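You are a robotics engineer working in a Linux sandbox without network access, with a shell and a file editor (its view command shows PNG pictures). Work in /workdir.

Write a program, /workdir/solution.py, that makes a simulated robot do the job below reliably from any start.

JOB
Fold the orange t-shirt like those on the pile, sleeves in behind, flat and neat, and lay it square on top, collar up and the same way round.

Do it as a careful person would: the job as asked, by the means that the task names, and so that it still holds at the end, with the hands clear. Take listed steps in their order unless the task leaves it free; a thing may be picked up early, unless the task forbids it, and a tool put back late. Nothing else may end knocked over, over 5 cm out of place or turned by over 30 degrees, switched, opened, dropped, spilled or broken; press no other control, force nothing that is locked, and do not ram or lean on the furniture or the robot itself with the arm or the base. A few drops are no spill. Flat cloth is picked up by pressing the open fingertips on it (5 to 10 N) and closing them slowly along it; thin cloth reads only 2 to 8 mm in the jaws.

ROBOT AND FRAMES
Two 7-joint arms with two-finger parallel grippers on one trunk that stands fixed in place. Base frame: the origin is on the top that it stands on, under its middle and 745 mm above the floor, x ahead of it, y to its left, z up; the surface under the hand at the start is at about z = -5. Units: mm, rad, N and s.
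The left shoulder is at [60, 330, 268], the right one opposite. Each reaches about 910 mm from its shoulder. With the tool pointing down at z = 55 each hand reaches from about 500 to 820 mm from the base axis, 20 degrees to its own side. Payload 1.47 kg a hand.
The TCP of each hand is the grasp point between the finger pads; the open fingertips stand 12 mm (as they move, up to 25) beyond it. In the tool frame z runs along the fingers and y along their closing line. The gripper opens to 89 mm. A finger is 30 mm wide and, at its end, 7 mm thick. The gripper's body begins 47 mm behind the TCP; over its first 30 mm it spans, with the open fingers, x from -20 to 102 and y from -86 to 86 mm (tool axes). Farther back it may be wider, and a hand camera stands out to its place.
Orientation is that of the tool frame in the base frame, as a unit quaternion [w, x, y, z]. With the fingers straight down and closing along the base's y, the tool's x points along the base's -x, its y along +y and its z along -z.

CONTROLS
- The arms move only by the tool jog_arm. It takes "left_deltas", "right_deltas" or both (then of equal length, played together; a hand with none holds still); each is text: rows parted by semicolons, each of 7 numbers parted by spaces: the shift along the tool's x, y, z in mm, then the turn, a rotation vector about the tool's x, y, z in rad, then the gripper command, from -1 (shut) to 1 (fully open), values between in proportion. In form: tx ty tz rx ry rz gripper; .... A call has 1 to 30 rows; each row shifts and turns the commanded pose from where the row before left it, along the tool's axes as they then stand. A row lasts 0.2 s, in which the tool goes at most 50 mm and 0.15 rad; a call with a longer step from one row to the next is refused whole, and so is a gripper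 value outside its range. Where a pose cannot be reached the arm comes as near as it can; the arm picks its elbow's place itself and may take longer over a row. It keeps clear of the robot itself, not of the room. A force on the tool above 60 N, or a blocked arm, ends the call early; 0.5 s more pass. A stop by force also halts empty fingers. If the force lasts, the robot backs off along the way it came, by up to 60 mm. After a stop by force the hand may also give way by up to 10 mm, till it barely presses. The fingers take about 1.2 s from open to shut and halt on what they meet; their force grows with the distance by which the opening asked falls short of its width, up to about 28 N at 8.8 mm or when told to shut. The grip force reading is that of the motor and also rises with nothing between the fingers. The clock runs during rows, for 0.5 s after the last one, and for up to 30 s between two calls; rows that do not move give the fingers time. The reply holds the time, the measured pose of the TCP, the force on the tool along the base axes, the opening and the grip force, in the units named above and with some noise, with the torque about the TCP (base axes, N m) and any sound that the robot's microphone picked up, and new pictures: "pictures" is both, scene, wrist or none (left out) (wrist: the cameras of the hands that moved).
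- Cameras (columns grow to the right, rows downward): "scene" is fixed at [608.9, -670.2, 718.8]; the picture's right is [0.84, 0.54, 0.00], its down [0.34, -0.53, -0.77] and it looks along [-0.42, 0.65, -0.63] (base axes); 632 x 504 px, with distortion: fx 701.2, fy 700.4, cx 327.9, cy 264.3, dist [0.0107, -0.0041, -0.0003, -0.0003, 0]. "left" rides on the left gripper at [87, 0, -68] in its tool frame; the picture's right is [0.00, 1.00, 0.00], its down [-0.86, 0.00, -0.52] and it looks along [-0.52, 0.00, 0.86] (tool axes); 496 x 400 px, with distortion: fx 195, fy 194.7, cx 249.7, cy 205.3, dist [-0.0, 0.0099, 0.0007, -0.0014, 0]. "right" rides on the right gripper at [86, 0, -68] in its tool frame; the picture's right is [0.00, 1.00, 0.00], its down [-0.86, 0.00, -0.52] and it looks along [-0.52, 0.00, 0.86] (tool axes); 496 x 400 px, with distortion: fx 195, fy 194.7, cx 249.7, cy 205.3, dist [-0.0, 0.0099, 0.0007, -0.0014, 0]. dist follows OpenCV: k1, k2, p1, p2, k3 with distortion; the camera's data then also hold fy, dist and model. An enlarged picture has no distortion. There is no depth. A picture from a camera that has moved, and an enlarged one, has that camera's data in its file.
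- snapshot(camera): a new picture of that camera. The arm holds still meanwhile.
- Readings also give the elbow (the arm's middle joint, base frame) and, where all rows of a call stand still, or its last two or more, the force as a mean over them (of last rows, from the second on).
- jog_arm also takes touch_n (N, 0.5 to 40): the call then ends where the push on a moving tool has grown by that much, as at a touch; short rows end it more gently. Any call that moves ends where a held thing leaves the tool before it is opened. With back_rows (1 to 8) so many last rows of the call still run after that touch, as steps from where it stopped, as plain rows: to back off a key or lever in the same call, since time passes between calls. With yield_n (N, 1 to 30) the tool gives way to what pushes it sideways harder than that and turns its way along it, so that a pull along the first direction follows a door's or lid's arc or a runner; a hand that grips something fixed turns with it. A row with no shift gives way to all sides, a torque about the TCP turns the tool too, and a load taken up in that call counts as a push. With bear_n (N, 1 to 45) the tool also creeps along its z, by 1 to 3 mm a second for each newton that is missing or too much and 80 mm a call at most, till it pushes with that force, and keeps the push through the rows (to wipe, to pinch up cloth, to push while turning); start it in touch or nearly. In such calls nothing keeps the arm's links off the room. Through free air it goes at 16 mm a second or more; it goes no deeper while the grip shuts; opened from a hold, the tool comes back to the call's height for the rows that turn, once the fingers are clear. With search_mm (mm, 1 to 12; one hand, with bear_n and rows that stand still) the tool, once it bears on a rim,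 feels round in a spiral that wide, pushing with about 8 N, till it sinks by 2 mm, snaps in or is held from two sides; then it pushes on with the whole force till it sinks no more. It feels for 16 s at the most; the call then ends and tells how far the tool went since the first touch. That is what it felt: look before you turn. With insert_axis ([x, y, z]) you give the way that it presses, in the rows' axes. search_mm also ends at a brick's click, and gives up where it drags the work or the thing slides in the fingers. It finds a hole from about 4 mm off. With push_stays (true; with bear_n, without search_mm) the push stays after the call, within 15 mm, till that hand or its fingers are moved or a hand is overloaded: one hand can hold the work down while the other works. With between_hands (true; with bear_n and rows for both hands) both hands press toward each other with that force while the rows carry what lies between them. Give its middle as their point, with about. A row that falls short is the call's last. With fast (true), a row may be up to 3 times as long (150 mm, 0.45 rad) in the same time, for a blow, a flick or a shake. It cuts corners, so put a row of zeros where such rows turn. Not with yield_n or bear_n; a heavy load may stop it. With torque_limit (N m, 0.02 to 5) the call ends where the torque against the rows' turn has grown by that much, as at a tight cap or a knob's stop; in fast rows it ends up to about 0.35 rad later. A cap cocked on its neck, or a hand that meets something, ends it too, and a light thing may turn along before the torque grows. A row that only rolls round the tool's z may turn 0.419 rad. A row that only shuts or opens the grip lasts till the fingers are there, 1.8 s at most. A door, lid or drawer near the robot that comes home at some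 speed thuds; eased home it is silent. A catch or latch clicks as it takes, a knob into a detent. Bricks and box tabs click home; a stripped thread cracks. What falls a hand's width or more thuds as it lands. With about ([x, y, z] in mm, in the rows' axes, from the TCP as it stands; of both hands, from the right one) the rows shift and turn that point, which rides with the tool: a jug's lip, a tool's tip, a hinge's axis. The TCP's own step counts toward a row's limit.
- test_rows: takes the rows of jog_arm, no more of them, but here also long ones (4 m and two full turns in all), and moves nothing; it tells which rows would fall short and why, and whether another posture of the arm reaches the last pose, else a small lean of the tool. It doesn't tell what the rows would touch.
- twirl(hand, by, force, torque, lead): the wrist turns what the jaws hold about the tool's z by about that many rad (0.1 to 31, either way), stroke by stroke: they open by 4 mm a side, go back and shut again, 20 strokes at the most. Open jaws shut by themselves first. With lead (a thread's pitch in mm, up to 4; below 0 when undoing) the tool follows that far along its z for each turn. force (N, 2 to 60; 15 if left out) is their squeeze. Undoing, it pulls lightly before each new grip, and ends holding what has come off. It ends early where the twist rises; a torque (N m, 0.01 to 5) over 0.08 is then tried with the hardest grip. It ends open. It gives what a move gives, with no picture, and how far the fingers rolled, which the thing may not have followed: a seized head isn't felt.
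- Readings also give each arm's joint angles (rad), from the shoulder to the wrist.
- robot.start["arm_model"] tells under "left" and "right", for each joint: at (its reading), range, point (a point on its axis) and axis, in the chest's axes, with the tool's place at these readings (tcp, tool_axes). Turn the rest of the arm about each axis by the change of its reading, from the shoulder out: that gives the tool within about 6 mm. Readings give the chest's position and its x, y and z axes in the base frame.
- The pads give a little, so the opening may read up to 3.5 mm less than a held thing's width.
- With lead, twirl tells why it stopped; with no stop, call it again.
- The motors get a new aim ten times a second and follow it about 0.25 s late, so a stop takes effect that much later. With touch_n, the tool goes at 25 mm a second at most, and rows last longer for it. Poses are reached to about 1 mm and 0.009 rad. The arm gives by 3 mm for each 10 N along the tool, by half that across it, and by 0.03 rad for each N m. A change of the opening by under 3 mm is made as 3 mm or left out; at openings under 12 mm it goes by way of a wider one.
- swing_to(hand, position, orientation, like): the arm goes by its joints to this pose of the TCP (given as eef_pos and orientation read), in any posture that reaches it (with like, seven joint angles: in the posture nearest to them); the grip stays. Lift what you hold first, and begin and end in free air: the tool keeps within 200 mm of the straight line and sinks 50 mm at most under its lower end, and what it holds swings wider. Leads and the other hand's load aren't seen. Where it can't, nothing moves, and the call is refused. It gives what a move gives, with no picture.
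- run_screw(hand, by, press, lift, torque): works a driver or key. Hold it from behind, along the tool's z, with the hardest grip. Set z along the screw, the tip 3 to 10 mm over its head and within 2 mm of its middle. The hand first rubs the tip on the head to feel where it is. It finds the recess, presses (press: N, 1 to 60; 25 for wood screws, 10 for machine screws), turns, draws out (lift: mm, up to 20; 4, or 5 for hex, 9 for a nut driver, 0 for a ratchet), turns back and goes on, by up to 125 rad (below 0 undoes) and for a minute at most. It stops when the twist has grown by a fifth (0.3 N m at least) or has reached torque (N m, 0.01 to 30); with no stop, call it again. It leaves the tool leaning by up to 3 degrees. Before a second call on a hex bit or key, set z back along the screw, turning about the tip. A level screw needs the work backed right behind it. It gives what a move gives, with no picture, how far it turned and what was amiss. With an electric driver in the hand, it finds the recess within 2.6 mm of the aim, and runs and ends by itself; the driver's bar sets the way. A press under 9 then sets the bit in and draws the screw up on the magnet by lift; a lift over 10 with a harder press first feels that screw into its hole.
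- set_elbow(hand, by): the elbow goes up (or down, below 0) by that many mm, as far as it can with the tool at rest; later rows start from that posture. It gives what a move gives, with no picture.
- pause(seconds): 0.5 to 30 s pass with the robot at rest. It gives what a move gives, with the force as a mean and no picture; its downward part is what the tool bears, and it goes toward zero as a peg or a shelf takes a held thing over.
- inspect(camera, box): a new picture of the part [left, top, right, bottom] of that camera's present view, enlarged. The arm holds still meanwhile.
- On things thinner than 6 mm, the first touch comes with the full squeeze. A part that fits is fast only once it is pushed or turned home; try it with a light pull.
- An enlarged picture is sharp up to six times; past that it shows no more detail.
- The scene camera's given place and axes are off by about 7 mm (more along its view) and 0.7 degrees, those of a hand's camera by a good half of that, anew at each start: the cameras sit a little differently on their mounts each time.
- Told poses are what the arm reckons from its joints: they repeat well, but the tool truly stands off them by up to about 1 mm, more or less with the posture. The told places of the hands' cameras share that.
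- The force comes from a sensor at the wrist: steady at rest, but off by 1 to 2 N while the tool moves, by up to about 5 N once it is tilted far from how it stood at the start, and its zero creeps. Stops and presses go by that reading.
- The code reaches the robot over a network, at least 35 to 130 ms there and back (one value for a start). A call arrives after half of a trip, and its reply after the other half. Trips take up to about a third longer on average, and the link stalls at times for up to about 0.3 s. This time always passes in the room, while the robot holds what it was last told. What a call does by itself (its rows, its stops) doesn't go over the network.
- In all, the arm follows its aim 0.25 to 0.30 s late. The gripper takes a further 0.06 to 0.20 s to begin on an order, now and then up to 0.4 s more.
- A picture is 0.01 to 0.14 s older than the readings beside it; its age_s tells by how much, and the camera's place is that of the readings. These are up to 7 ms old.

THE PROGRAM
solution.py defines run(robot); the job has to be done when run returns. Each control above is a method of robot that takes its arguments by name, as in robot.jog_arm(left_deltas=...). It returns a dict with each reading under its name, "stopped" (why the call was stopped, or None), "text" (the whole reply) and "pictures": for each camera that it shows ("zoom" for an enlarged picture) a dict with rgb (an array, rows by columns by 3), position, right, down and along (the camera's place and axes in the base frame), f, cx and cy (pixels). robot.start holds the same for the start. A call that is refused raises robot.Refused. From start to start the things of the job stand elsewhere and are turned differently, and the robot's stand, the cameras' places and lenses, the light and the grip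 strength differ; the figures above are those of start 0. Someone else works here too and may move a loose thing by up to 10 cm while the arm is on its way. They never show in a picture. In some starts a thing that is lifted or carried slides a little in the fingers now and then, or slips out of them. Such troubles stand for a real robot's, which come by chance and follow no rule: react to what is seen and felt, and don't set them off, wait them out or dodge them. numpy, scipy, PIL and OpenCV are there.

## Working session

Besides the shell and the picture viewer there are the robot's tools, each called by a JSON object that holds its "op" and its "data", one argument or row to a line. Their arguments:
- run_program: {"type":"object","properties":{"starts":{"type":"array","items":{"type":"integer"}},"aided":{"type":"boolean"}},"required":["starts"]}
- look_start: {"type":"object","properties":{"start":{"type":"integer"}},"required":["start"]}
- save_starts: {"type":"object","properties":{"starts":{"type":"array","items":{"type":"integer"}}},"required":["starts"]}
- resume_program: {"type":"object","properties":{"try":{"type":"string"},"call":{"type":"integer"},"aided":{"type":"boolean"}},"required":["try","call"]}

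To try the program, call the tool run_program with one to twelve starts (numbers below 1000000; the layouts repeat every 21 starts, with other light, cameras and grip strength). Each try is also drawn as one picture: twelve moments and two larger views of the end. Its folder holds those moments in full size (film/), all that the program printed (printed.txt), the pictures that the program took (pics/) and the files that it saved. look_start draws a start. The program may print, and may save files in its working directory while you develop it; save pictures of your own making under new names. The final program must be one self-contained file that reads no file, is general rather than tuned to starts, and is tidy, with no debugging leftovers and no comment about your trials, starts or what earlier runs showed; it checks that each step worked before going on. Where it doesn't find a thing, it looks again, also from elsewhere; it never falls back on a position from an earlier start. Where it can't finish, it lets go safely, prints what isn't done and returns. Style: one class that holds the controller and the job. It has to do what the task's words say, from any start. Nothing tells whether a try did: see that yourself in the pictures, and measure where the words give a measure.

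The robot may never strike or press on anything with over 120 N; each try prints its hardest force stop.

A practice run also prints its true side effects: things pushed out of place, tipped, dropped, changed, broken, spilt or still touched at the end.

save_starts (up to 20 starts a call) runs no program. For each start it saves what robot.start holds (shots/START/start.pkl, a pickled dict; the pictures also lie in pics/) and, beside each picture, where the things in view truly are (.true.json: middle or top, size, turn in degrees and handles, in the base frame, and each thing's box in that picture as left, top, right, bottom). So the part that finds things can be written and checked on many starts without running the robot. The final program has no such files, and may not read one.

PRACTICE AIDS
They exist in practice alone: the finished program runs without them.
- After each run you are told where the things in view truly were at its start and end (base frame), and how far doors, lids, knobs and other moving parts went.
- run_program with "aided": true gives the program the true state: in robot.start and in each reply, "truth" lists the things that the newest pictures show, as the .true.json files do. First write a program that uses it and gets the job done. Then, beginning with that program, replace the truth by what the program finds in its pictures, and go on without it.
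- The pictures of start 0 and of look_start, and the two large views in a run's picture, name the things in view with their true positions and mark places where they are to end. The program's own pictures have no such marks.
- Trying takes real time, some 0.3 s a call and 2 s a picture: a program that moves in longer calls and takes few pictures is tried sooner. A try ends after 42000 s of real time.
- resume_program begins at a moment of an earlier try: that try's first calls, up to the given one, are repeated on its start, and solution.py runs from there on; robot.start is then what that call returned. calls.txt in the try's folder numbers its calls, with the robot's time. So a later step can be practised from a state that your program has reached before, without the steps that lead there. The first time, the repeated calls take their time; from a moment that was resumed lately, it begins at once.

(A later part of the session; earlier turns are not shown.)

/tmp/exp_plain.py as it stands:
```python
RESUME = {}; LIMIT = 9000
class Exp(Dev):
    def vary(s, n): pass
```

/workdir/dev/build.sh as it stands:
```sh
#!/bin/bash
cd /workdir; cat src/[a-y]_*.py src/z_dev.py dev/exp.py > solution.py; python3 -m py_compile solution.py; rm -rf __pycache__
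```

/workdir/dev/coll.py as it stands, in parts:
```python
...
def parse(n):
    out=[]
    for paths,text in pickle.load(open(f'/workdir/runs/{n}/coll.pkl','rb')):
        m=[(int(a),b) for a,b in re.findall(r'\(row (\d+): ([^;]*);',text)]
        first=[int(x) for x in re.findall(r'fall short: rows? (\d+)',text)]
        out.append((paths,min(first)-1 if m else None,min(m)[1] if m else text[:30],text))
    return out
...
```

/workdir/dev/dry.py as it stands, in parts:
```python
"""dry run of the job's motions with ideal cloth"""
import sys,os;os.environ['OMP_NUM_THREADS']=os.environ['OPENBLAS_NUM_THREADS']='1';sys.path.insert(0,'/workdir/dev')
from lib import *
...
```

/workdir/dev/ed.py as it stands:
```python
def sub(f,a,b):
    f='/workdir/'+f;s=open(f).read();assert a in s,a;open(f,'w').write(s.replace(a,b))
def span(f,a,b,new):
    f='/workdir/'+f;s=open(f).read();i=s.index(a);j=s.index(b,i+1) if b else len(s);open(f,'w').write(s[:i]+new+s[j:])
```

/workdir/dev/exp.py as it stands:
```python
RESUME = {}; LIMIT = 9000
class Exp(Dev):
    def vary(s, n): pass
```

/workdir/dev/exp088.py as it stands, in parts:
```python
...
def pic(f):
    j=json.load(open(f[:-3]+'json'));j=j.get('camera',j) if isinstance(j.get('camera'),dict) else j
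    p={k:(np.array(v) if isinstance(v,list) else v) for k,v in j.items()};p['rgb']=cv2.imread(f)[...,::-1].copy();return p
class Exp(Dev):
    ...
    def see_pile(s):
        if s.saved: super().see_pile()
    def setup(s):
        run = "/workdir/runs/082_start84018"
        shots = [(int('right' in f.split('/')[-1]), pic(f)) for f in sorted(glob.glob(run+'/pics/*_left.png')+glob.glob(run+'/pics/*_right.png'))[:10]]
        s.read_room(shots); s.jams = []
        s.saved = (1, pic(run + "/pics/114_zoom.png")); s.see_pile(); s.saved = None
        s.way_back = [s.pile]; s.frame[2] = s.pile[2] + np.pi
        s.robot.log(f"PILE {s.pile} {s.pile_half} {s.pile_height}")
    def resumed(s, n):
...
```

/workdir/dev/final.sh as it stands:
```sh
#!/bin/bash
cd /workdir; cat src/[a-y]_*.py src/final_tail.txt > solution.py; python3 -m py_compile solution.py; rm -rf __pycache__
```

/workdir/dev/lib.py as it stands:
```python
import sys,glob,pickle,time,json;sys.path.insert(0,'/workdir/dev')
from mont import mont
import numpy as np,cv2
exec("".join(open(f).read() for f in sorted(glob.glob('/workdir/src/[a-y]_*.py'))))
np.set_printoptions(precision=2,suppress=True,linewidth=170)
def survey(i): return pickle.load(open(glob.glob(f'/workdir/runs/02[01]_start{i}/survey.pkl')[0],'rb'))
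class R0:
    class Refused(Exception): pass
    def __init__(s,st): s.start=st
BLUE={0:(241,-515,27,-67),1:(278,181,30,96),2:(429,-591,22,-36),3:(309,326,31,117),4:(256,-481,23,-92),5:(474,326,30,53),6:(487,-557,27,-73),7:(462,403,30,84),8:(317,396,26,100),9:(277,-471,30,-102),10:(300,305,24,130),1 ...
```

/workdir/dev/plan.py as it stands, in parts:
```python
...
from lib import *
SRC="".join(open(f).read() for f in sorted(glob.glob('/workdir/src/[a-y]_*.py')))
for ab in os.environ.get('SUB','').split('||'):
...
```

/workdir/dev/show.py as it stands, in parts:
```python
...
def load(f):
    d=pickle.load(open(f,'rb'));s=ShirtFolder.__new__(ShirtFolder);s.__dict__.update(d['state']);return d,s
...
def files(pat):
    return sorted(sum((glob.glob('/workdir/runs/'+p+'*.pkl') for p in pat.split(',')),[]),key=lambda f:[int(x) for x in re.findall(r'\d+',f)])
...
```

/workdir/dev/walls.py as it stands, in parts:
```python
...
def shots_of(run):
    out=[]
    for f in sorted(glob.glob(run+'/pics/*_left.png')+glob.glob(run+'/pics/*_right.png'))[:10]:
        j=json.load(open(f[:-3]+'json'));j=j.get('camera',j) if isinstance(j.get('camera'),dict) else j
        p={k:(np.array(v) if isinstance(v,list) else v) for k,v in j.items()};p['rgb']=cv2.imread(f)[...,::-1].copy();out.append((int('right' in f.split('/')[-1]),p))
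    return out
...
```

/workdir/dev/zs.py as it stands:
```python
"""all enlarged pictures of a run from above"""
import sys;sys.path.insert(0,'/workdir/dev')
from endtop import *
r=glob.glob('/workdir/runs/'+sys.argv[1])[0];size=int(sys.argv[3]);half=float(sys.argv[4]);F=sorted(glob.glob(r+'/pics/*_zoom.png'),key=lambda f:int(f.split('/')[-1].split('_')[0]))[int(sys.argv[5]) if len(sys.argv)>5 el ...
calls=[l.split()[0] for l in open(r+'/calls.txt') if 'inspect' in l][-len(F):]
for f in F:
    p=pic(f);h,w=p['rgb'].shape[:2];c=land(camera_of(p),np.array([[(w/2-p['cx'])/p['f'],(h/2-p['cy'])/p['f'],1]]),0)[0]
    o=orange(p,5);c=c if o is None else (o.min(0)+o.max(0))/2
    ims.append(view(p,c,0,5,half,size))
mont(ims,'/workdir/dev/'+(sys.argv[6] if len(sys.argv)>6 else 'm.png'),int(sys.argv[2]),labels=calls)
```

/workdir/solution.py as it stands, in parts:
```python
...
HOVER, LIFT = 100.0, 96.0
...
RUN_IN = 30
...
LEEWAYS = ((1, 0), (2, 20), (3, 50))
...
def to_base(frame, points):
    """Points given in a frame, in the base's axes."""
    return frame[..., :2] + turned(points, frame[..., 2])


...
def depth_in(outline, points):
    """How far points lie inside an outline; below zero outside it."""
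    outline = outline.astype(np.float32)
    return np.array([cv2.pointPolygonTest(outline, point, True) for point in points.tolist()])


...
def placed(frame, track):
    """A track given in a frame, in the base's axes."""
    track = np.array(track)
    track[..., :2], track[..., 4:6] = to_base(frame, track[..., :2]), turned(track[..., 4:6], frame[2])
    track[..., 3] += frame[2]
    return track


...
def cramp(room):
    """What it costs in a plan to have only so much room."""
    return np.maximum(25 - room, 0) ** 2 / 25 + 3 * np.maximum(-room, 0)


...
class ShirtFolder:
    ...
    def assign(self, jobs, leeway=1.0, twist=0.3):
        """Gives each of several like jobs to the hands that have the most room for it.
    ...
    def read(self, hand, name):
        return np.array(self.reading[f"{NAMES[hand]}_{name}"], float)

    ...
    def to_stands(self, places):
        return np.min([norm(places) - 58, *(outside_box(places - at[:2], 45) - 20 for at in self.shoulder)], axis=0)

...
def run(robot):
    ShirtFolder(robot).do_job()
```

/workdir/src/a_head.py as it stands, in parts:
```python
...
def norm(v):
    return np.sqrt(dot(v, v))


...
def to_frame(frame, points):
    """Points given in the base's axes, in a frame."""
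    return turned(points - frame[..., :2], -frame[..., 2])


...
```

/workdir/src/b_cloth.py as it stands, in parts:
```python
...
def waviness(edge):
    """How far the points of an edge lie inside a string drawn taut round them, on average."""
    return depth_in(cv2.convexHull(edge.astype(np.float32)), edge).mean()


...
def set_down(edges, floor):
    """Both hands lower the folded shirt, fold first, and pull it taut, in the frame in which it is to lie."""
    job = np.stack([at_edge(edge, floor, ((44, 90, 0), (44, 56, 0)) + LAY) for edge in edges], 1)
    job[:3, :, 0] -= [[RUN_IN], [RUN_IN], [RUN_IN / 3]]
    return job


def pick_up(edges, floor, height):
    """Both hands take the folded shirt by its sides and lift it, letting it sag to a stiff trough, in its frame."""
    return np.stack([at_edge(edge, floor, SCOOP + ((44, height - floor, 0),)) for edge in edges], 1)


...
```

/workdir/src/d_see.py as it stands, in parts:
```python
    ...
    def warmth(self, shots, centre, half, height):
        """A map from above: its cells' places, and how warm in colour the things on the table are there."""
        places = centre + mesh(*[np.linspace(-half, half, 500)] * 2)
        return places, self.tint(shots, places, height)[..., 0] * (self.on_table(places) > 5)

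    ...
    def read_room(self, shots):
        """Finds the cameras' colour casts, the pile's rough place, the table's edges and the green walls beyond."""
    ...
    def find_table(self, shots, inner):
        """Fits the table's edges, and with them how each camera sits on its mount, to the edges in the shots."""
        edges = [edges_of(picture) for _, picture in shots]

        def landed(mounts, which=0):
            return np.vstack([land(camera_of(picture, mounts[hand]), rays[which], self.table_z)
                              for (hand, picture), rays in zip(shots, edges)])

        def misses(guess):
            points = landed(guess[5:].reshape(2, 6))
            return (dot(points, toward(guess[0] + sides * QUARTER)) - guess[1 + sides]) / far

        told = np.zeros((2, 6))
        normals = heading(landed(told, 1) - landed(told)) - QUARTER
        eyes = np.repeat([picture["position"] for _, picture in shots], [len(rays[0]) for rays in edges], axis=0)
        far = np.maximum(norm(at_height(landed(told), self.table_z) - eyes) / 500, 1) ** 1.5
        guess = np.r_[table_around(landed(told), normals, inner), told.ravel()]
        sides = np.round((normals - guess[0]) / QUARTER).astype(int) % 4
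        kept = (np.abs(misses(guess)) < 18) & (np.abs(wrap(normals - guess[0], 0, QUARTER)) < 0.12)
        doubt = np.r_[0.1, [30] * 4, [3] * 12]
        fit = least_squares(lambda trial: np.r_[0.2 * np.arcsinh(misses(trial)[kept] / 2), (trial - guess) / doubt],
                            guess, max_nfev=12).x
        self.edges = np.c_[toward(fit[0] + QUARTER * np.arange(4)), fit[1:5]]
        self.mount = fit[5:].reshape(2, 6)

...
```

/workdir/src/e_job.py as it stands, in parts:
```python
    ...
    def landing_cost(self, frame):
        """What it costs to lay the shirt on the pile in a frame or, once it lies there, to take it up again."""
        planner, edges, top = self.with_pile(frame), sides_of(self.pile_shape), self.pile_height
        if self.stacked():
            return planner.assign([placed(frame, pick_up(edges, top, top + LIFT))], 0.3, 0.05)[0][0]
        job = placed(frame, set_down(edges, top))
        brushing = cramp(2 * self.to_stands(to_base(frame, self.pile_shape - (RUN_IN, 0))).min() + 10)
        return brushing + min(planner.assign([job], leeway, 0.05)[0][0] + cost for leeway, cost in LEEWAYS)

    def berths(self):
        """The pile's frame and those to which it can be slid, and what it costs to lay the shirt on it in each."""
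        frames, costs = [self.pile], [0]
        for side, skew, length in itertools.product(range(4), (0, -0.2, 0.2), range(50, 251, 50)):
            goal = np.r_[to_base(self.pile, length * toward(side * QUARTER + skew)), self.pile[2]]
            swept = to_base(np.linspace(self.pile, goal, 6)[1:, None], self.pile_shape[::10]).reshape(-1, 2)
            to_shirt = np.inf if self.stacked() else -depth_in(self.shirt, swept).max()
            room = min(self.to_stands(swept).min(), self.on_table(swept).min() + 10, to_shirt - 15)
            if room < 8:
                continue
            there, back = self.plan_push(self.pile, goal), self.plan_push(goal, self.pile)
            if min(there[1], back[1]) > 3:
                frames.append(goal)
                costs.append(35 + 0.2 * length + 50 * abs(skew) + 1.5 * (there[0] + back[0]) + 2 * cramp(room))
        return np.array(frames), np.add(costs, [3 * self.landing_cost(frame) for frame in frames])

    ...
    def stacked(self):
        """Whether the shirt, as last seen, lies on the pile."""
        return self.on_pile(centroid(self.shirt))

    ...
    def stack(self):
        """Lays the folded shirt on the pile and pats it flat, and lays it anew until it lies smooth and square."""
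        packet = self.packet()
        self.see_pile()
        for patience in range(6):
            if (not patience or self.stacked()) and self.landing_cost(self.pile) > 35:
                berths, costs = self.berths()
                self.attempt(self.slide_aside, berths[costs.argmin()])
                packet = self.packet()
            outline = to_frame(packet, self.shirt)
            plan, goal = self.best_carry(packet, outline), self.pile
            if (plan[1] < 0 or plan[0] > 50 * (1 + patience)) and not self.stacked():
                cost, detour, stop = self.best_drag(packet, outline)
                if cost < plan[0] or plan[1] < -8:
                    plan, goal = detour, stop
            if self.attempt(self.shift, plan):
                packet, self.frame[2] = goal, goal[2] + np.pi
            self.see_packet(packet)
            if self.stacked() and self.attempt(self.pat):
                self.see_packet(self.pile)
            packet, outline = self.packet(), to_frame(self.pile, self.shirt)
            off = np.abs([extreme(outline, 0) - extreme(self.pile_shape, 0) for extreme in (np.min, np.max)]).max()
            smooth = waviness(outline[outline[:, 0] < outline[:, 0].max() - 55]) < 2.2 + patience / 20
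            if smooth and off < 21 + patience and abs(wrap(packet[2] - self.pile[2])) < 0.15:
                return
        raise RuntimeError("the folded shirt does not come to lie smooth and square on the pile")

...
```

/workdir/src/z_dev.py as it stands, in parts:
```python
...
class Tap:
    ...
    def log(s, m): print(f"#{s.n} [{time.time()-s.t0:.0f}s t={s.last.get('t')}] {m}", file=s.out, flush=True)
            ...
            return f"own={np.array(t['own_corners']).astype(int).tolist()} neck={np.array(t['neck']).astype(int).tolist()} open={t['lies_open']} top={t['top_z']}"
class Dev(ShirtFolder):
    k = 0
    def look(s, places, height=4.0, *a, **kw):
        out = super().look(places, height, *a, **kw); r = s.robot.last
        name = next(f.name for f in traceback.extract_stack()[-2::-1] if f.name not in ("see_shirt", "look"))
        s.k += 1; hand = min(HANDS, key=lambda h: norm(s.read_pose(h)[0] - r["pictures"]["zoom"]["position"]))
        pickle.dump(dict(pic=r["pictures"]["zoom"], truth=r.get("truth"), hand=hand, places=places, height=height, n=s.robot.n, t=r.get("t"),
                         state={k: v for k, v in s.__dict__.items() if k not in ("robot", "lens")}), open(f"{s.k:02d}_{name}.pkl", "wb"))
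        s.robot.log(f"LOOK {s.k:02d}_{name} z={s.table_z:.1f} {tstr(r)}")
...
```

View /workdir/dev/m.png

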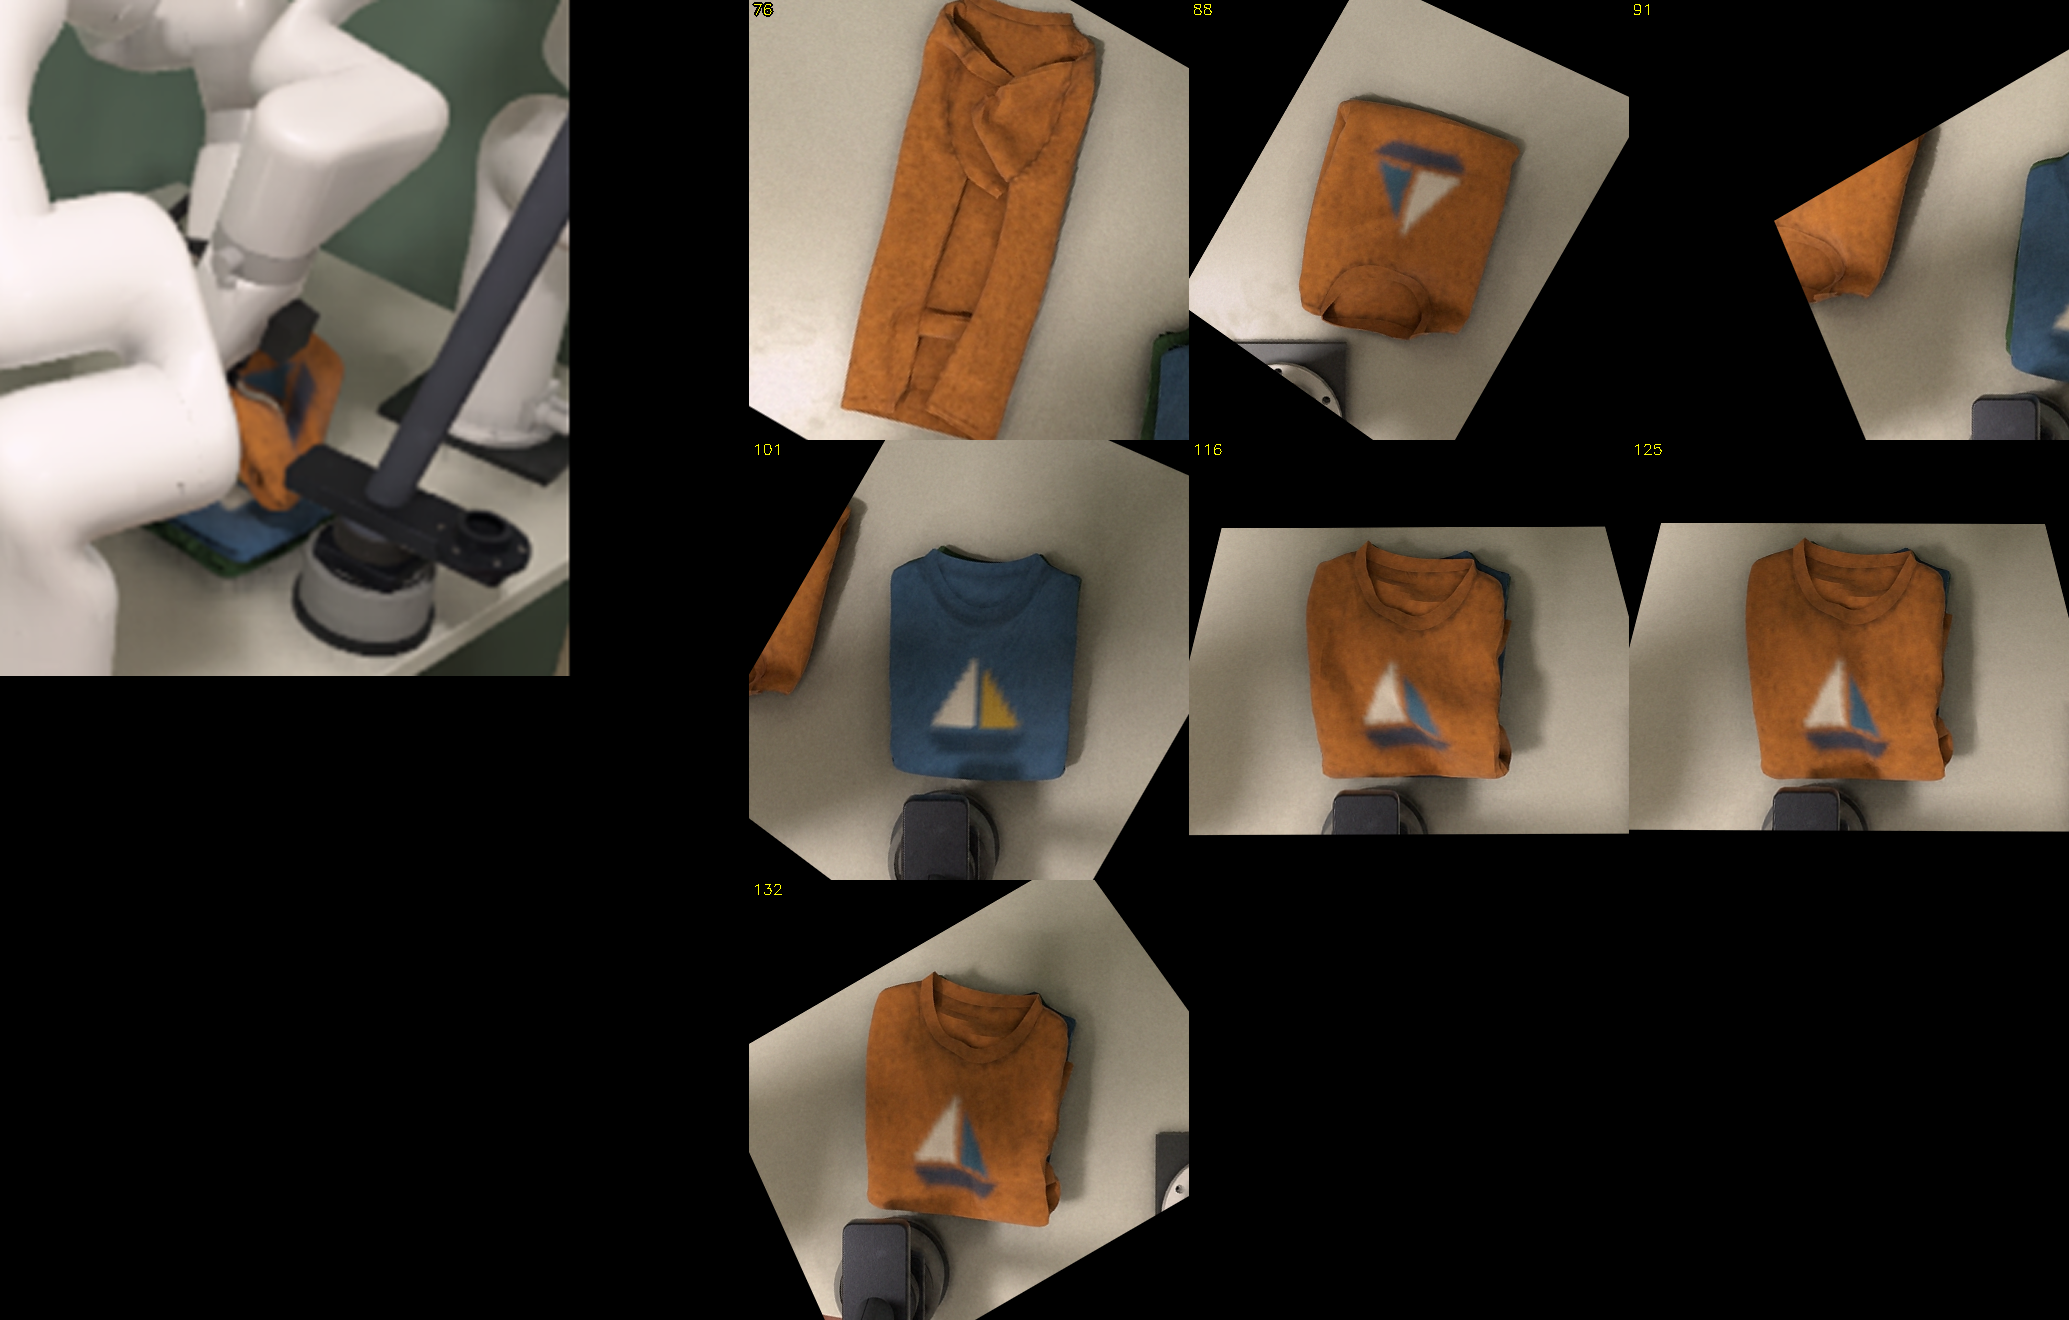

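```bash
cd /workdir && python3 - <<'EOF'
import sys;sys.path.insert(0,'dev')
from ed import *
sub('src/b_cloth.py','''drawn taut round them, on average."""
    return depth_in(cv2.convexHull(edge.astype(np.float32)), edge).mean()''','''drawn taut round them, as a root mean square."""
    return np.sqrt(np.mean(depth_in(cv2.convexHull(edge.astype(np.float32)), edge) ** 2))''')
sub('src/e_job.py','< 2.2 + patience / 20','< 2.5 + patience / 5')
span('src/e_job.py','''        if self.stacked():
            return planner.assign([placed(frame, pick_up''','    def berths','''        brushing = cramp(2 * self.to_stands(to_base(frame, self.pile_shape - (RUN_IN, 0))).min() + 10)
        if self.stacked():
            return brushing + planner.assign([placed(frame, pick_up(edges, top, top + LIFT))], 0.3, 0.05)[0][0]
        job = placed(frame, set_down(edges, top))
        return brushing + min(planner.assign([job], leeway, 0.05)[0][0] + cost for leeway, cost in LEEWAYS)

''')
import shutil;shutil.copy('dev/exp088.py','dev/exp.py')
sub('dev/exp.py','84018: ','105018: ')
sub('dev/exp.py','082_start84018','089_start105018')
span('dev/exp.py','        s.saved = (1, pic(run','        s.robot.log(f"PILE','''        s.way_back = []
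        for k in ("026", "116", "128"):
            s.saved = (1, pic(run + f"/pics/{k}_zoom.png")); s.see_pile(); s.saved = None; s.way_back.append(s.pile)
        s.way_back.pop(); s.frame[2] = s.pile[2] + np.pi; s.robot.log(str(s.way_back))
''')
EOF
bash dev/build.sh; cd /tmp && python3 - <<'EOF'
exec(open('/workdir/solution.py').read())
d=pickle.load(open('/workdir/runs/080_start63018/11_see_packet.pkl','rb'));s=Exp.__new__(Exp);s.__dict__.update(d['state'])
class T: log=print
s.robot=T;print(s.pile,s.pile_half);s.setup()
EOF
```

```text
[ 1.71672113e+02 -8.74512475e+01 -1.31943849e-01] [111.6454025   93.24664202]
WALLS [(-1.7, 493), (-0.2, 713)]
[array([ 1.67309600e+02, -9.08715012e+01, -1.40682180e-01]), array([ 1.80683509e+02, -8.92195038e+01, -1.44348654e-01])]
PILE [ 1.86547555e+02 -3.73590652e+01 -4.71319921e-02] [113.00143848  94.43097678] 38.10059998200053
```

{"op": "resume_program", "data": {
  "try": "089_start105018",
  "call": 125
}}

```text
start 105018: the simulator could not run this start; take another
```

```bash
cd /workdir; ls runs | tail -6; ls runs/090* 2>/dev/null; cat runs/090*/log.txt 2>/dev/null | cut -c1-200 | tail; df -h /workdir /tmp | cat; free -m; cat runs/089_start105018/pics/026_zoom.json | head -c 700; echo; cat runs/089_start105018/pics/116_zoom.json | head -c 700
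```

```text
089_start105017
089_start105018
089_start105020
piles.pkl
rooms.pkl
x84005_.pkl
Filesystem      Size  Used Avail Use% Mounted on
/dev/vda        252G  6.0G   76G   8% /
/dev/vda        252G  6.0G   76G   8% /
               total        used        free      shared  buff/cache   available
Mem:            3984         335        3588          13         300        3649
Swap:              0           0           0
{"position": [175.5, -86.7, 552.4], "right": [-1.0, -0.0042, -0.0018], "down": [-0.0045, 0.8567, 0.5157], "along": [-0.0006, 0.5158, -0.8567], "f": 505.5, "cx": 231.2, "cy": 527.3, "age_s": 0.072}
{"position": [175.5, -86.2, 574.0], "right": [0.501, -0.8654, 0.0048], "down": [-0.8401, -0.485, 0.2431], "along": [-0.208, -0.1258, -0.97], "f": 468.4, "cx": 248.0, "cy": 332.3, "age_s": 0.07}
```

{"op": "resume_program", "data": {
  "try": "089_start105018",
  "call": 125
}}

```text
start 105018: the program ran to its end; ended at 604 s after 48 calls; force stops 0; side effects: none; picture: runs/091_start105018/film.png
truly, at the start (base frame, mm): orange t-shirt middle [292.0, 271.0, 16.0], its own corners (two of the hem, then the upper outer ends) [[311.0, 272.0, -8.0], [258.0, 312.0, -8.0], [224.0, 337.0, -4.0], [381.0, 229.0, -9.0]], the middle of its top edge [248.0, 377.0, -8.0], 24% lying open; folded blue t-shirt middle [178.0, -85.0, 22.0], turned -98.0 degrees; folded green t-shirt middle [189.0, -83.0, 0.0], turned -101.0 degrees
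truly, at the end (base frame, mm): orange t-shirt middle [157.0, -70.0, 45.0], its own corners (two of the hem, then the upper outer ends) [[234.0, -81.0, 38.0], [209.0, -131.0, 35.0], [199.0, -25.0, 56.0], [170.0, -56.0, 37.0]], the middle of its top edge [283.0, -94.0, 34.0], 28% lying open
True
```

```bash
cd /workdir && grep -v "^#[0-9]* \[[^]]*\]   \|POSTURE" runs/091_start105018/log.txt | cut -c1-200; python3 dev/zs.py 091_start105018 3 500 190; cat > /tmp/cal.py <<'EOF'
import sys,os;os.environ['OMP_NUM_THREADS']=os.environ['OPENBLAS_NUM_THREADS']='1';sys.path.insert(0,'/workdir/dev')
from walls import *
from endtop import pic
SRC="".join(open(f).read() for f in sorted(glob.glob('/workdir/src/[a-y]_*.py')))
def one(f):
    d,s0=load(f);run=f.rsplit('/',1)[0];n=int(run.split('start')[1]);sh=shots_of(run);out=[]
    if len(sh)<10 or n%21==20: return None
    for w in ('0.6','0.2','0.0'):
        G={};exec(SRC.replace('0.2 * np.arcsinh',w+' * np.arcsinh'),G);s=G['ShirtFolder'].__new__(G['ShirtFolder']);s.__dict__.update(d['state'])
        s.edges=s.walls=np.zeros((0,3));s.mount=np.zeros((2,6));s.read_room(sh)
        s.look=lambda pl,h:s.warmth([(d['hand'],d['pic'])],pl.mean(0),240,h);s.see_pile()
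        out.append(to_frame(s.pile,np.array(BLUE[n%21][:2],float)))
    return out
import multiprocessing as mp
R=np.array([r for r in mp.Pool(2).map(one,files('069*/01_,07[7-9]*/01_,080*/01_'),1) if r])
print(len(R));print(R.mean(0));print(R.std(0));print(norm(R-R.mean(0)).max(0))
EOF
python3 /tmp/cal.py
```

```text
#112 [2s t=459.6] WALLS [(-1.7, 493), (-0.2, 713)]
#112 [2s t=459.6] [array([ 1.67309600e+02, -9.08715012e+01, -1.40682180e-01]), array([ 1.80683509e+02, -8.92195038e+01, -1.44348654e-01])]
#112 [2s t=459.6] PILE [ 1.86547555e+02 -3.73590652e+01 -4.71319921e-02] [113.00143848  94.43097678] 38.10059998200053
#114 [6s t=None] LOOK 12_see_packet z=-10.0 None
#114 [6s t=None] WAVY 4.11
#114 [6s t=None] PACKET [-9.  2.] 0.07 over [4. 7.] jut 9 lack 11 edges [-7.  8. -8. -7.]
#114 [19s t=None] SLIDE [ 1.8655e+02 -3.7360e+01 -5.0000e-02] to [ 2.1101e+02  5.9600e+01 -5.0000e-02]
#114 [19s t=None] HOLD room=23 cost=2 0:[180.0, -182.0] yaw=-1.6 tilt=0.34,0.34 j3=0.0
#122 [63s t=None] LOOK 13_slide_pile z=-10.0 None
#122 [63s t=None] SLID [-15.92 -10.31   0.1 ]
#122 [63s t=None] PACKET [-9.  2.] 0.07 over [4. 7.] jut 8 lack 10 edges [-8.  8. -9. -6.]
#122 [70s t=None] HOLD room=5 cost=36 0:[189.0, 126.0] yaw=-3.0 tilt=0.33,0.14 j3=0.3 1:[207.0, -19.0] yaw=0.1 tilt=0.39,0.32 j3=0.7
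#135 [309s t=None] LOOK 14_see_packet z=-10.0 None
#135 [309s t=None] HOLD room=19 cost=3 1:[205.0, 50.0] yaw=0.1 tilt=0.05,0.05 j3=-0.1
#147 [418s t=None] LOOK 15_see_packet z=-10.0 None
#147 [418s t=None] PACKET [-7.  3.] 0.00 over [6. 7.] jut 5 lack 11 edges [-3.  6. -9. -1.]
#147 [418s t=None] SLIDE [1.9509e+02 4.9290e+01 6.0000e-02] to [ 1.8655e+02 -3.7360e+01 -5.0000e-02]
#147 [418s t=None] HOLD room=23 cost=1 1:[187.0, 193.0] yaw=1.6 tilt=0.35,0.35 j3=0.1
#154 [440s t=None] LOOK 16_slide_pile z=-10.0 None
#154 [440s t=None] SLID [-0.53 14.05 -0.04]
#154 [440s t=None] SLIDE [ 1.8602e+02 -2.3300e+01 -9.0000e-02] to [ 1.8068e+02 -8.9220e+01 -1.4000e-01]
#154 [440s t=None] HOLD room=24 cost=0 1:[199.0, 121.0] yaw=1.5 tilt=0.38,0.38 j3=0.0
#160 [459s t=None] LOOK 17_slide_pile z=-10.0 None
#160 [459s t=None] SLID [-2.87  8.3  -0.01]
#160 [459s t=None] SLIDE [ 1.7782e+02 -8.0920e+01 -1.5000e-01] to [ 1.6731e+02 -9.0870e+01 -1.4000e-01]
#160 [459s t=None] SLID [ 1.051e+01  9.950e+00 -1.000e-02]
59
[[ 2.65 -0.25]
 [ 2.64 -0.18]
 [ 2.38 -0.18]]
[[1.14 1.21]
 [1.13 1.21]
 [3.52 3.97]]
[ 4.05  4.03 12.51]
```

View /workdir/dev/m.png

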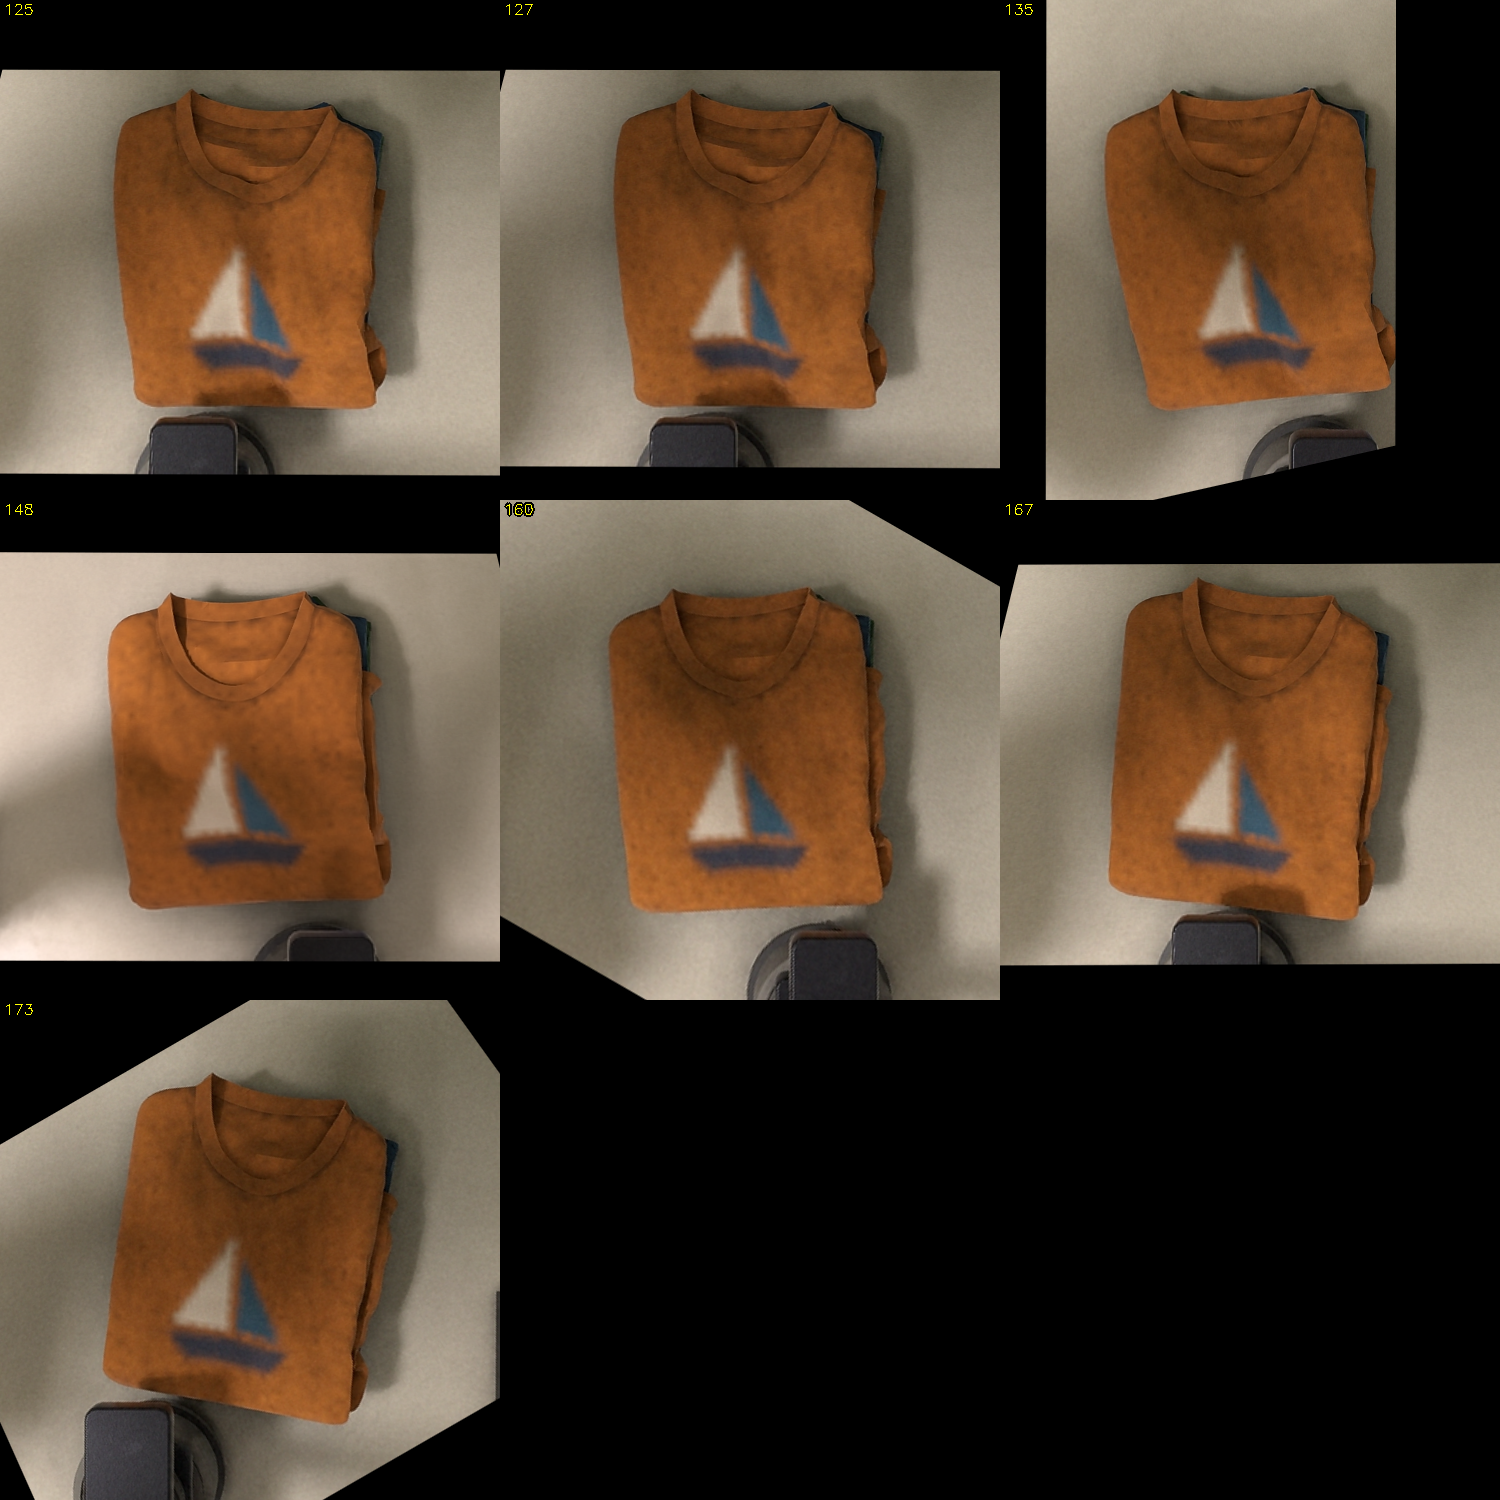

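```bash
cd /workdir && cp dev/exp.py dev/exp091.py && cp /tmp/exp_plain.py dev/exp.py && bash dev/final.sh && cp solution.py old/final_092.py && rm -rf old/src_092 && cp -r src old/src_092 && diff old/final_089.py solution.py; awk 'length>120' solution.py | wc -l; python3 -c "import ast;ast.parse(open('solution.py').read())"; grep -n "open(\|pickle\|truth\|import os" solution.py
```

```text
341,342c341,342
<     """How far the points of an edge lie inside a string drawn taut round them, on average."""
<     return depth_in(cv2.convexHull(edge.astype(np.float32)), edge).mean()
---
>     """How far the points of an edge lie inside a string drawn taut round them, as a root mean square."""
>     return np.sqrt(np.mean(depth_in(cv2.convexHull(edge.astype(np.float32)), edge) ** 2))
1179a1180
>         brushing = cramp(2 * self.to_stands(to_base(frame, self.pile_shape - (RUN_IN, 0))).min() + 10)
1181c1182
<             return planner.assign([placed(frame, pick_up(edges, top, top + LIFT))], 0.3, 0.05)[0][0]
---
>             return brushing + planner.assign([placed(frame, pick_up(edges, top, top + LIFT))], 0.3, 0.05)[0][0]
1183d1183
<         brushing = cramp(2 * self.to_stands(to_base(frame, self.pile_shape - (RUN_IN, 0))).min() + 10)
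1595c1595
<             smooth = waviness(outline[outline[:, 0] < outline[:, 0].max() - 55]) < 2.2 + patience / 20
---
>             smooth = waviness(outline[outline[:, 0] < outline[:, 0].max() - 55]) < 2.5 + patience / 5
0
```

{"op": "run_program", "data": {
  "starts": [126001,126002,126003,126006,126010,126012,126014,126015,126016,126018,126019,126039]
}}

```text
start 126001: the program ran to its end; ended at 656 s after 203 calls; force stops 0; side effects: none; picture: runs/092_start126001/film.png
truly, at the start (base frame, mm): orange t-shirt middle [223.0, -232.0, 25.0], its own corners (two of the hem, then the upper outer ends) [[204.0, -233.0, 0.0], [259.0, -271.0, 0.0], [294.0, -295.0, 4.0], [132.0, -192.0, 0.0]], the middle of its top edge [272.0, -336.0, 1.0], 24% lying open; folded blue t-shirt middle [278.0, 181.0, 30.0], turned 96.0 degrees; folded green t-shirt middle [266.0, 170.0, 9.0], turned 93.0 degrees
truly, at the end (base frame, mm): orange t-shirt middle [301.0, 179.0, 52.0], its own corners (two of the hem, then the upper outer ends) [[248.0, 162.0, 54.0], [231.0, 192.0, 49.0], [262.0, 163.0, 54.0], [306.0, 142.0, 55.0]], the middle of its top edge [190.0, 176.0, 42.0], 28% lying open
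The orange shirt lies folded on the pile.

start 126002: the program ran to its end; ended at 429 s after 125 calls; force stops 0; side effects: none; picture: runs/092_start126002/film.png
truly, at the start (base frame, mm): orange t-shirt middle [212.0, -137.0, 17.0], its own corners (two of the hem, then the upper outer ends) [[229.0, -130.0, -7.0], [166.0, -110.0, -7.0], [125.0, -97.0, -3.0], [310.0, -147.0, -8.0]], the middle of its top edge [135.0, -51.0, -7.0], 24% lying open; folded blue t-shirt middle [429.0, -591.0, 22.0], turned -36.0 degrees; folded green t-shirt middle [428.0, -575.0, 1.0], turned -38.0 degrees
truly, at the end (base frame, mm): orange t-shirt middle [419.0, -611.0, 47.0], its own corners (two of the hem, then the upper outer ends) [[450.0, -549.0, 37.0], [484.0, -577.0, 37.0], [398.0, -568.0, 49.0], [475.0, -619.0, 49.0]], the middle of its top edge [479.0, -517.0, 35.0], 25% lying open
The orange shirt lies folded on the pile.

start 126003: the program ran to its end; ended at 735 s after 178 calls; force stops 0; side effects: none; picture: runs/092_start126003/film.png
truly, at the start (base frame, mm): orange t-shirt middle [205.0, -68.0, 26.0], its own corners (two of the hem, then the upper outer ends) [[186.0, -69.0, 1.0], [241.0, -107.0, 1.0], [276.0, -131.0, 5.0], [114.0, -29.0, 1.0]], the middle of its top edge [253.0, -172.0, 1.0], 24% lying open; folded blue t-shirt middle [309.0, 326.0, 31.0], turned 117.0 degrees; folded green t-shirt middle [303.0, 321.0, 10.0], turned 114.0 degrees
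truly, at the end (base frame, mm): orange t-shirt middle [324.0, 341.0, 56.0], its own corners (two of the hem, then the upper outer ends) [[261.0, 295.0, 46.0], [249.0, 344.0, 47.0], [262.0, 342.0, 47.0], [359.0, 361.0, 53.0]], the middle of its top edge [233.0, 263.0, 44.0], 27% lying open
The orange shirt lies folded on the pile.

start 126006: the program ran to its end; ended at 448 s after 134 calls; force stops 0; side effects: none; picture: runs/092_start126006/film.png
truly, at the start (base frame, mm): orange t-shirt middle [204.0, -148.0, 21.0], its own corners (two of the hem, then the upper outer ends) [[217.0, -134.0, -3.0], [151.0, -144.0, -3.0], [109.0, -151.0, 1.0], [297.0, -114.0, -3.0]], the middle of its top edge [97.0, -106.0, -3.0], 24% lying open; folded blue t-shirt middle [487.0, -557.0, 27.0], turned -73.0 degrees; folded green t-shirt middle [491.0, -547.0, 6.0], turned -76.0 degrees
truly, at the end (base frame, mm): orange t-shirt middle [470.0, -567.0, 49.0], its own corners (two of the hem, then the upper outer ends) [[540.0, -527.0, 46.0], [538.0, -579.0, 41.0], [539.0, -574.0, 56.0], [480.0, -543.0, 60.0]], the middle of its top edge [580.0, -525.0, 39.0], 28% lying open
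The orange shirt lies folded on the pile.

start 126010: the program ran to its end; ended at 438 s after 124 calls; force stops 0; side effects: none; picture: runs/092_start126010/film.png
truly, at the start (base frame, mm): orange t-shirt middle [303.0, -188.0, 18.0], its own corners (two of the hem, then the upper outer ends) [[287.0, -199.0, -6.0], [353.0, -205.0, -6.0], [396.0, -208.0, -2.0], [205.0, -199.0, -7.0]], the middle of its top edge [396.0, -255.0, -6.0], 24% lying open
truly, at the end (base frame, mm): orange t-shirt middle [307.0, 316.0, 46.0], its own corners (two of the hem, then the upper outer ends) [[285.0, 220.0, 38.0], [245.0, 272.0, 40.0], [303.0, 266.0, 56.0], [282.0, 342.0, 42.0]], the middle of its top edge [235.0, 226.0, 36.0], 27% lying open
The orange shirt lies folded on the pile.

start 126012: the program ran to its end; ended at 521 s after 148 calls; force stops 0; side effects: none; picture: runs/092_start126012/film.png
truly, at the start (base frame, mm): orange t-shirt middle [254.0, -238.0, 23.0], its own corners (two of the hem, then the upper outer ends) [[236.0, -244.0, -2.0], [299.0, -267.0, -2.0], [339.0, -281.0, 2.0], [156.0, -223.0, -2.0]], the middle of its top edge [327.0, -327.0, -1.0], 24% lying open; folded blue t-shirt middle [238.0, 121.0, 28.0], turned 92.0 degrees; folded green t-shirt middle [226.0, 115.0, 7.0], turned 89.0 degrees
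truly, at the end (base frame, mm): orange t-shirt middle [252.0, 143.0, 52.0], its own corners (two of the hem, then the upper outer ends) [[166.0, 90.0, 41.0], [190.0, 164.0, 47.0], [201.0, 133.0, 66.0], [237.0, 169.0, 48.0]], the middle of its top edge [147.0, 135.0, 40.0], 26% lying open
The orange shirt lies folded on the pile.

start 126014: the program ran to its end; ended at 2744 s after 617 calls; force stops 1, the hardest at 60 N; side effects: none; picture: runs/092_start126014/film.png
truly, at the start (base frame, mm): orange t-shirt middle [163.0, 78.0, 18.0], its own corners (two of the hem, then the upper outer ends) [[145.0, 81.0, -6.0], [190.0, 32.0, -6.0], [219.0, 1.0, -2.0], [83.0, 135.0, -7.0]], the middle of its top edge [189.0, -34.0, -6.0], 24% lying open; folded blue t-shirt middle [394.0, 403.0, 24.0], turned 75.0 degrees; folded green t-shirt middle [380.0, 398.0, 3.0], turned 72.0 degrees
truly, at the end (base frame, mm): orange t-shirt middle [417.0, 404.0, 47.0], its own corners (two of the hem, then the upper outer ends) [[360.0, 396.0, 40.0], [350.0, 444.0, 47.0], [441.0, 471.0, 42.0], [342.0, 383.0, 55.0]], the middle of its top edge [306.0, 421.0, 36.0], 29% lying open
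Trouble in free_hem: there is no free way for the arms.
Trouble in free_hem: there is no free way for the arms.
Trouble in free_hem: a move fell short.
Trouble in free_hem: stopped in row 21 (left hand): the force on the tool passed its limit at 60 N (the readings are from after the stop); the commanded pose is now the measured one.
While letting go: a move fell short.
Trouble in free_hem: stopped in row 4 (left hand): the held thing left the tool; the commanded pose is now the measured one.
Trouble in turn_over: the arms have no room for the next step.
Trouble in fold_and_stack: the shirt does not come to lie flat on its face.
Trouble in turn_over: the arms have no room for the next step.
Trouble in turn_over: a move fell short.
Trouble in turn_over: the arms have no room for the next step.
Trouble in free_hem: a move fell short.
Trouble in turn_over: a move fell short.
Trouble in fold_and_stack: the shirt does not come to lie flat on its face.
The orange shirt lies folded on the pile.

start 126015: the program ran to its end; ended at 619 s after 163 calls; force stops 0; side effects: none; picture: runs/092_start126015/film.png
truly, at the start (base frame, mm): orange t-shirt middle [113.0, -155.0, 25.0], its own corners (two of the hem, then the upper outer ends) [[129.0, -144.0, 1.0], [62.0, -141.0, 1.0], [20.0, -140.0, 5.0], [211.0, -139.0, 1.0]], the middle of its top edge [16.0, -94.0, 1.0], 24% lying open; folded blue t-shirt middle [443.0, -270.0, 31.0], turned -24.0 degrees; folded green t-shirt middle [443.0, -259.0, 10.0], turned -26.0 degrees
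truly, at the end (base frame, mm): orange t-shirt middle [437.0, -300.0, 53.0], its own corners (two of the hem, then the upper outer ends) [[445.0, -233.0, 51.0], [498.0, -251.0, 53.0], [407.0, -249.0, 56.0], [452.0, -300.0, 46.0]], the middle of its top edge [482.0, -203.0, 43.0], 28% lying open
The orange shirt lies folded on the pile.

start 126016: the program ran to its end; ended at 448 s after 127 calls; force stops 0; side effects: none; picture: runs/092_start126016/film.png
truly, at the start (base frame, mm): orange t-shirt middle [177.0, -138.0, 20.0], its own corners (two of the hem, then the upper outer ends) [[194.0, -145.0, -5.0], [162.0, -86.0, -4.0], [141.0, -50.0, 0.0], [241.0, -213.0, -5.0]], the middle of its top edge [180.0, -23.0, -4.0], 24% lying open
truly, at the end (base frame, mm): orange t-shirt middle [41.0, -565.0, 48.0], its own corners (two of the hem, then the upper outer ends) [[116.0, -563.0, 42.0], [99.0, -610.0, 43.0], [85.0, -512.0, 59.0], [70.0, -612.0, 45.0]], the middle of its top edge [147.0, -572.0, 37.0], 26% lying open
The orange shirt lies folded on the pile.

start 126018: the program ran to its end; ended at 597 s after 171 calls; force stops 0; side effects: none; picture: runs/092_start126018/film.png
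truly, at the start (base frame, mm): orange t-shirt middle [292.0, 271.0, 16.0], its own corners (two of the hem, then the upper outer ends) [[311.0, 272.0, -8.0], [258.0, 312.0, -8.0], [224.0, 337.0, -4.0], [381.0, 229.0, -9.0]], the middle of its top edge [248.0, 377.0, -8.0], 24% lying open; folded blue t-shirt middle [178.0, -85.0, 22.0], turned -98.0 degrees; folded green t-shirt middle [189.0, -83.0, 0.0], turned -101.0 degrees
truly, at the end (base frame, mm): orange t-shirt middle [153.0, -75.0, 45.0], its own corners (two of the hem, then the upper outer ends) [[229.0, -50.0, 38.0], [204.0, -115.0, 43.0], [170.0, -60.0, 47.0], [184.0, -38.0, 43.0]], the middle of its top edge [273.0, -91.0, 34.0], 28% lying open
The orange shirt lies folded on the pile.

start 126019: the program ran to its end; ended at 1684 s after 402 calls; force stops 0; side effects: none; picture: runs/092_start126019/film.png
truly, at the start (base frame, mm): orange t-shirt middle [222.0, -180.0, 21.0], its own corners (two of the hem, then the upper outer ends) [[204.0, -173.0, -3.0], [236.0, -232.0, -3.0], [256.0, -269.0, 1.0], [159.0, -104.0, -3.0]], the middle of its top edge [217.0, -295.0, -3.0], 24% lying open; folded blue t-shirt middle [286.0, 157.0, 27.0], turned 116.0 degrees; folded green t-shirt middle [280.0, 152.0, 6.0], turned 114.0 degrees
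truly, at the end (base frame, mm): orange t-shirt middle [295.0, 178.0, 49.0], its own corners (two of the hem, then the upper outer ends) [[235.0, 81.0, 47.0], [212.0, 168.0, 46.0], [263.0, 227.0, 46.0], [261.0, 217.0, 49.0]], the middle of its top edge [195.0, 127.0, 39.0], 28% lying open
Trouble in fold_and_stack: the folded shirt is out of shape.
Trouble in free_hem: a move fell short.
The orange shirt lies folded on the pile.

start 126039: the program ran to its end; ended at 745 s after 213 calls; force stops 0; side effects: none; picture: runs/092_start126039/film.png
truly, at the start (base frame, mm): orange t-shirt middle [292.0, 271.0, 16.0], its own corners (two of the hem, then the upper outer ends) [[311.0, 272.0, -8.0], [258.0, 312.0, -8.0], [224.0, 337.0, -4.0], [381.0, 229.0, -9.0]], the middle of its top edge [248.0, 377.0, -8.0], 24% lying open; folded blue t-shirt middle [178.0, -85.0, 22.0], turned -98.0 degrees; folded green t-shirt middle [189.0, -83.0, 0.0], turned -101.0 degrees
truly, at the end (base frame, mm): orange t-shirt middle [151.0, -63.0, 45.0], its own corners (two of the hem, then the upper outer ends) [[233.0, -50.0, 37.0], [191.0, -138.0, 39.0], [199.0, -52.0, 38.0], [153.0, 7.0, 44.0]], the middle of its top edge [272.0, -78.0, 34.0], 27% lying open
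The orange shirt lies folded on the pile.
```

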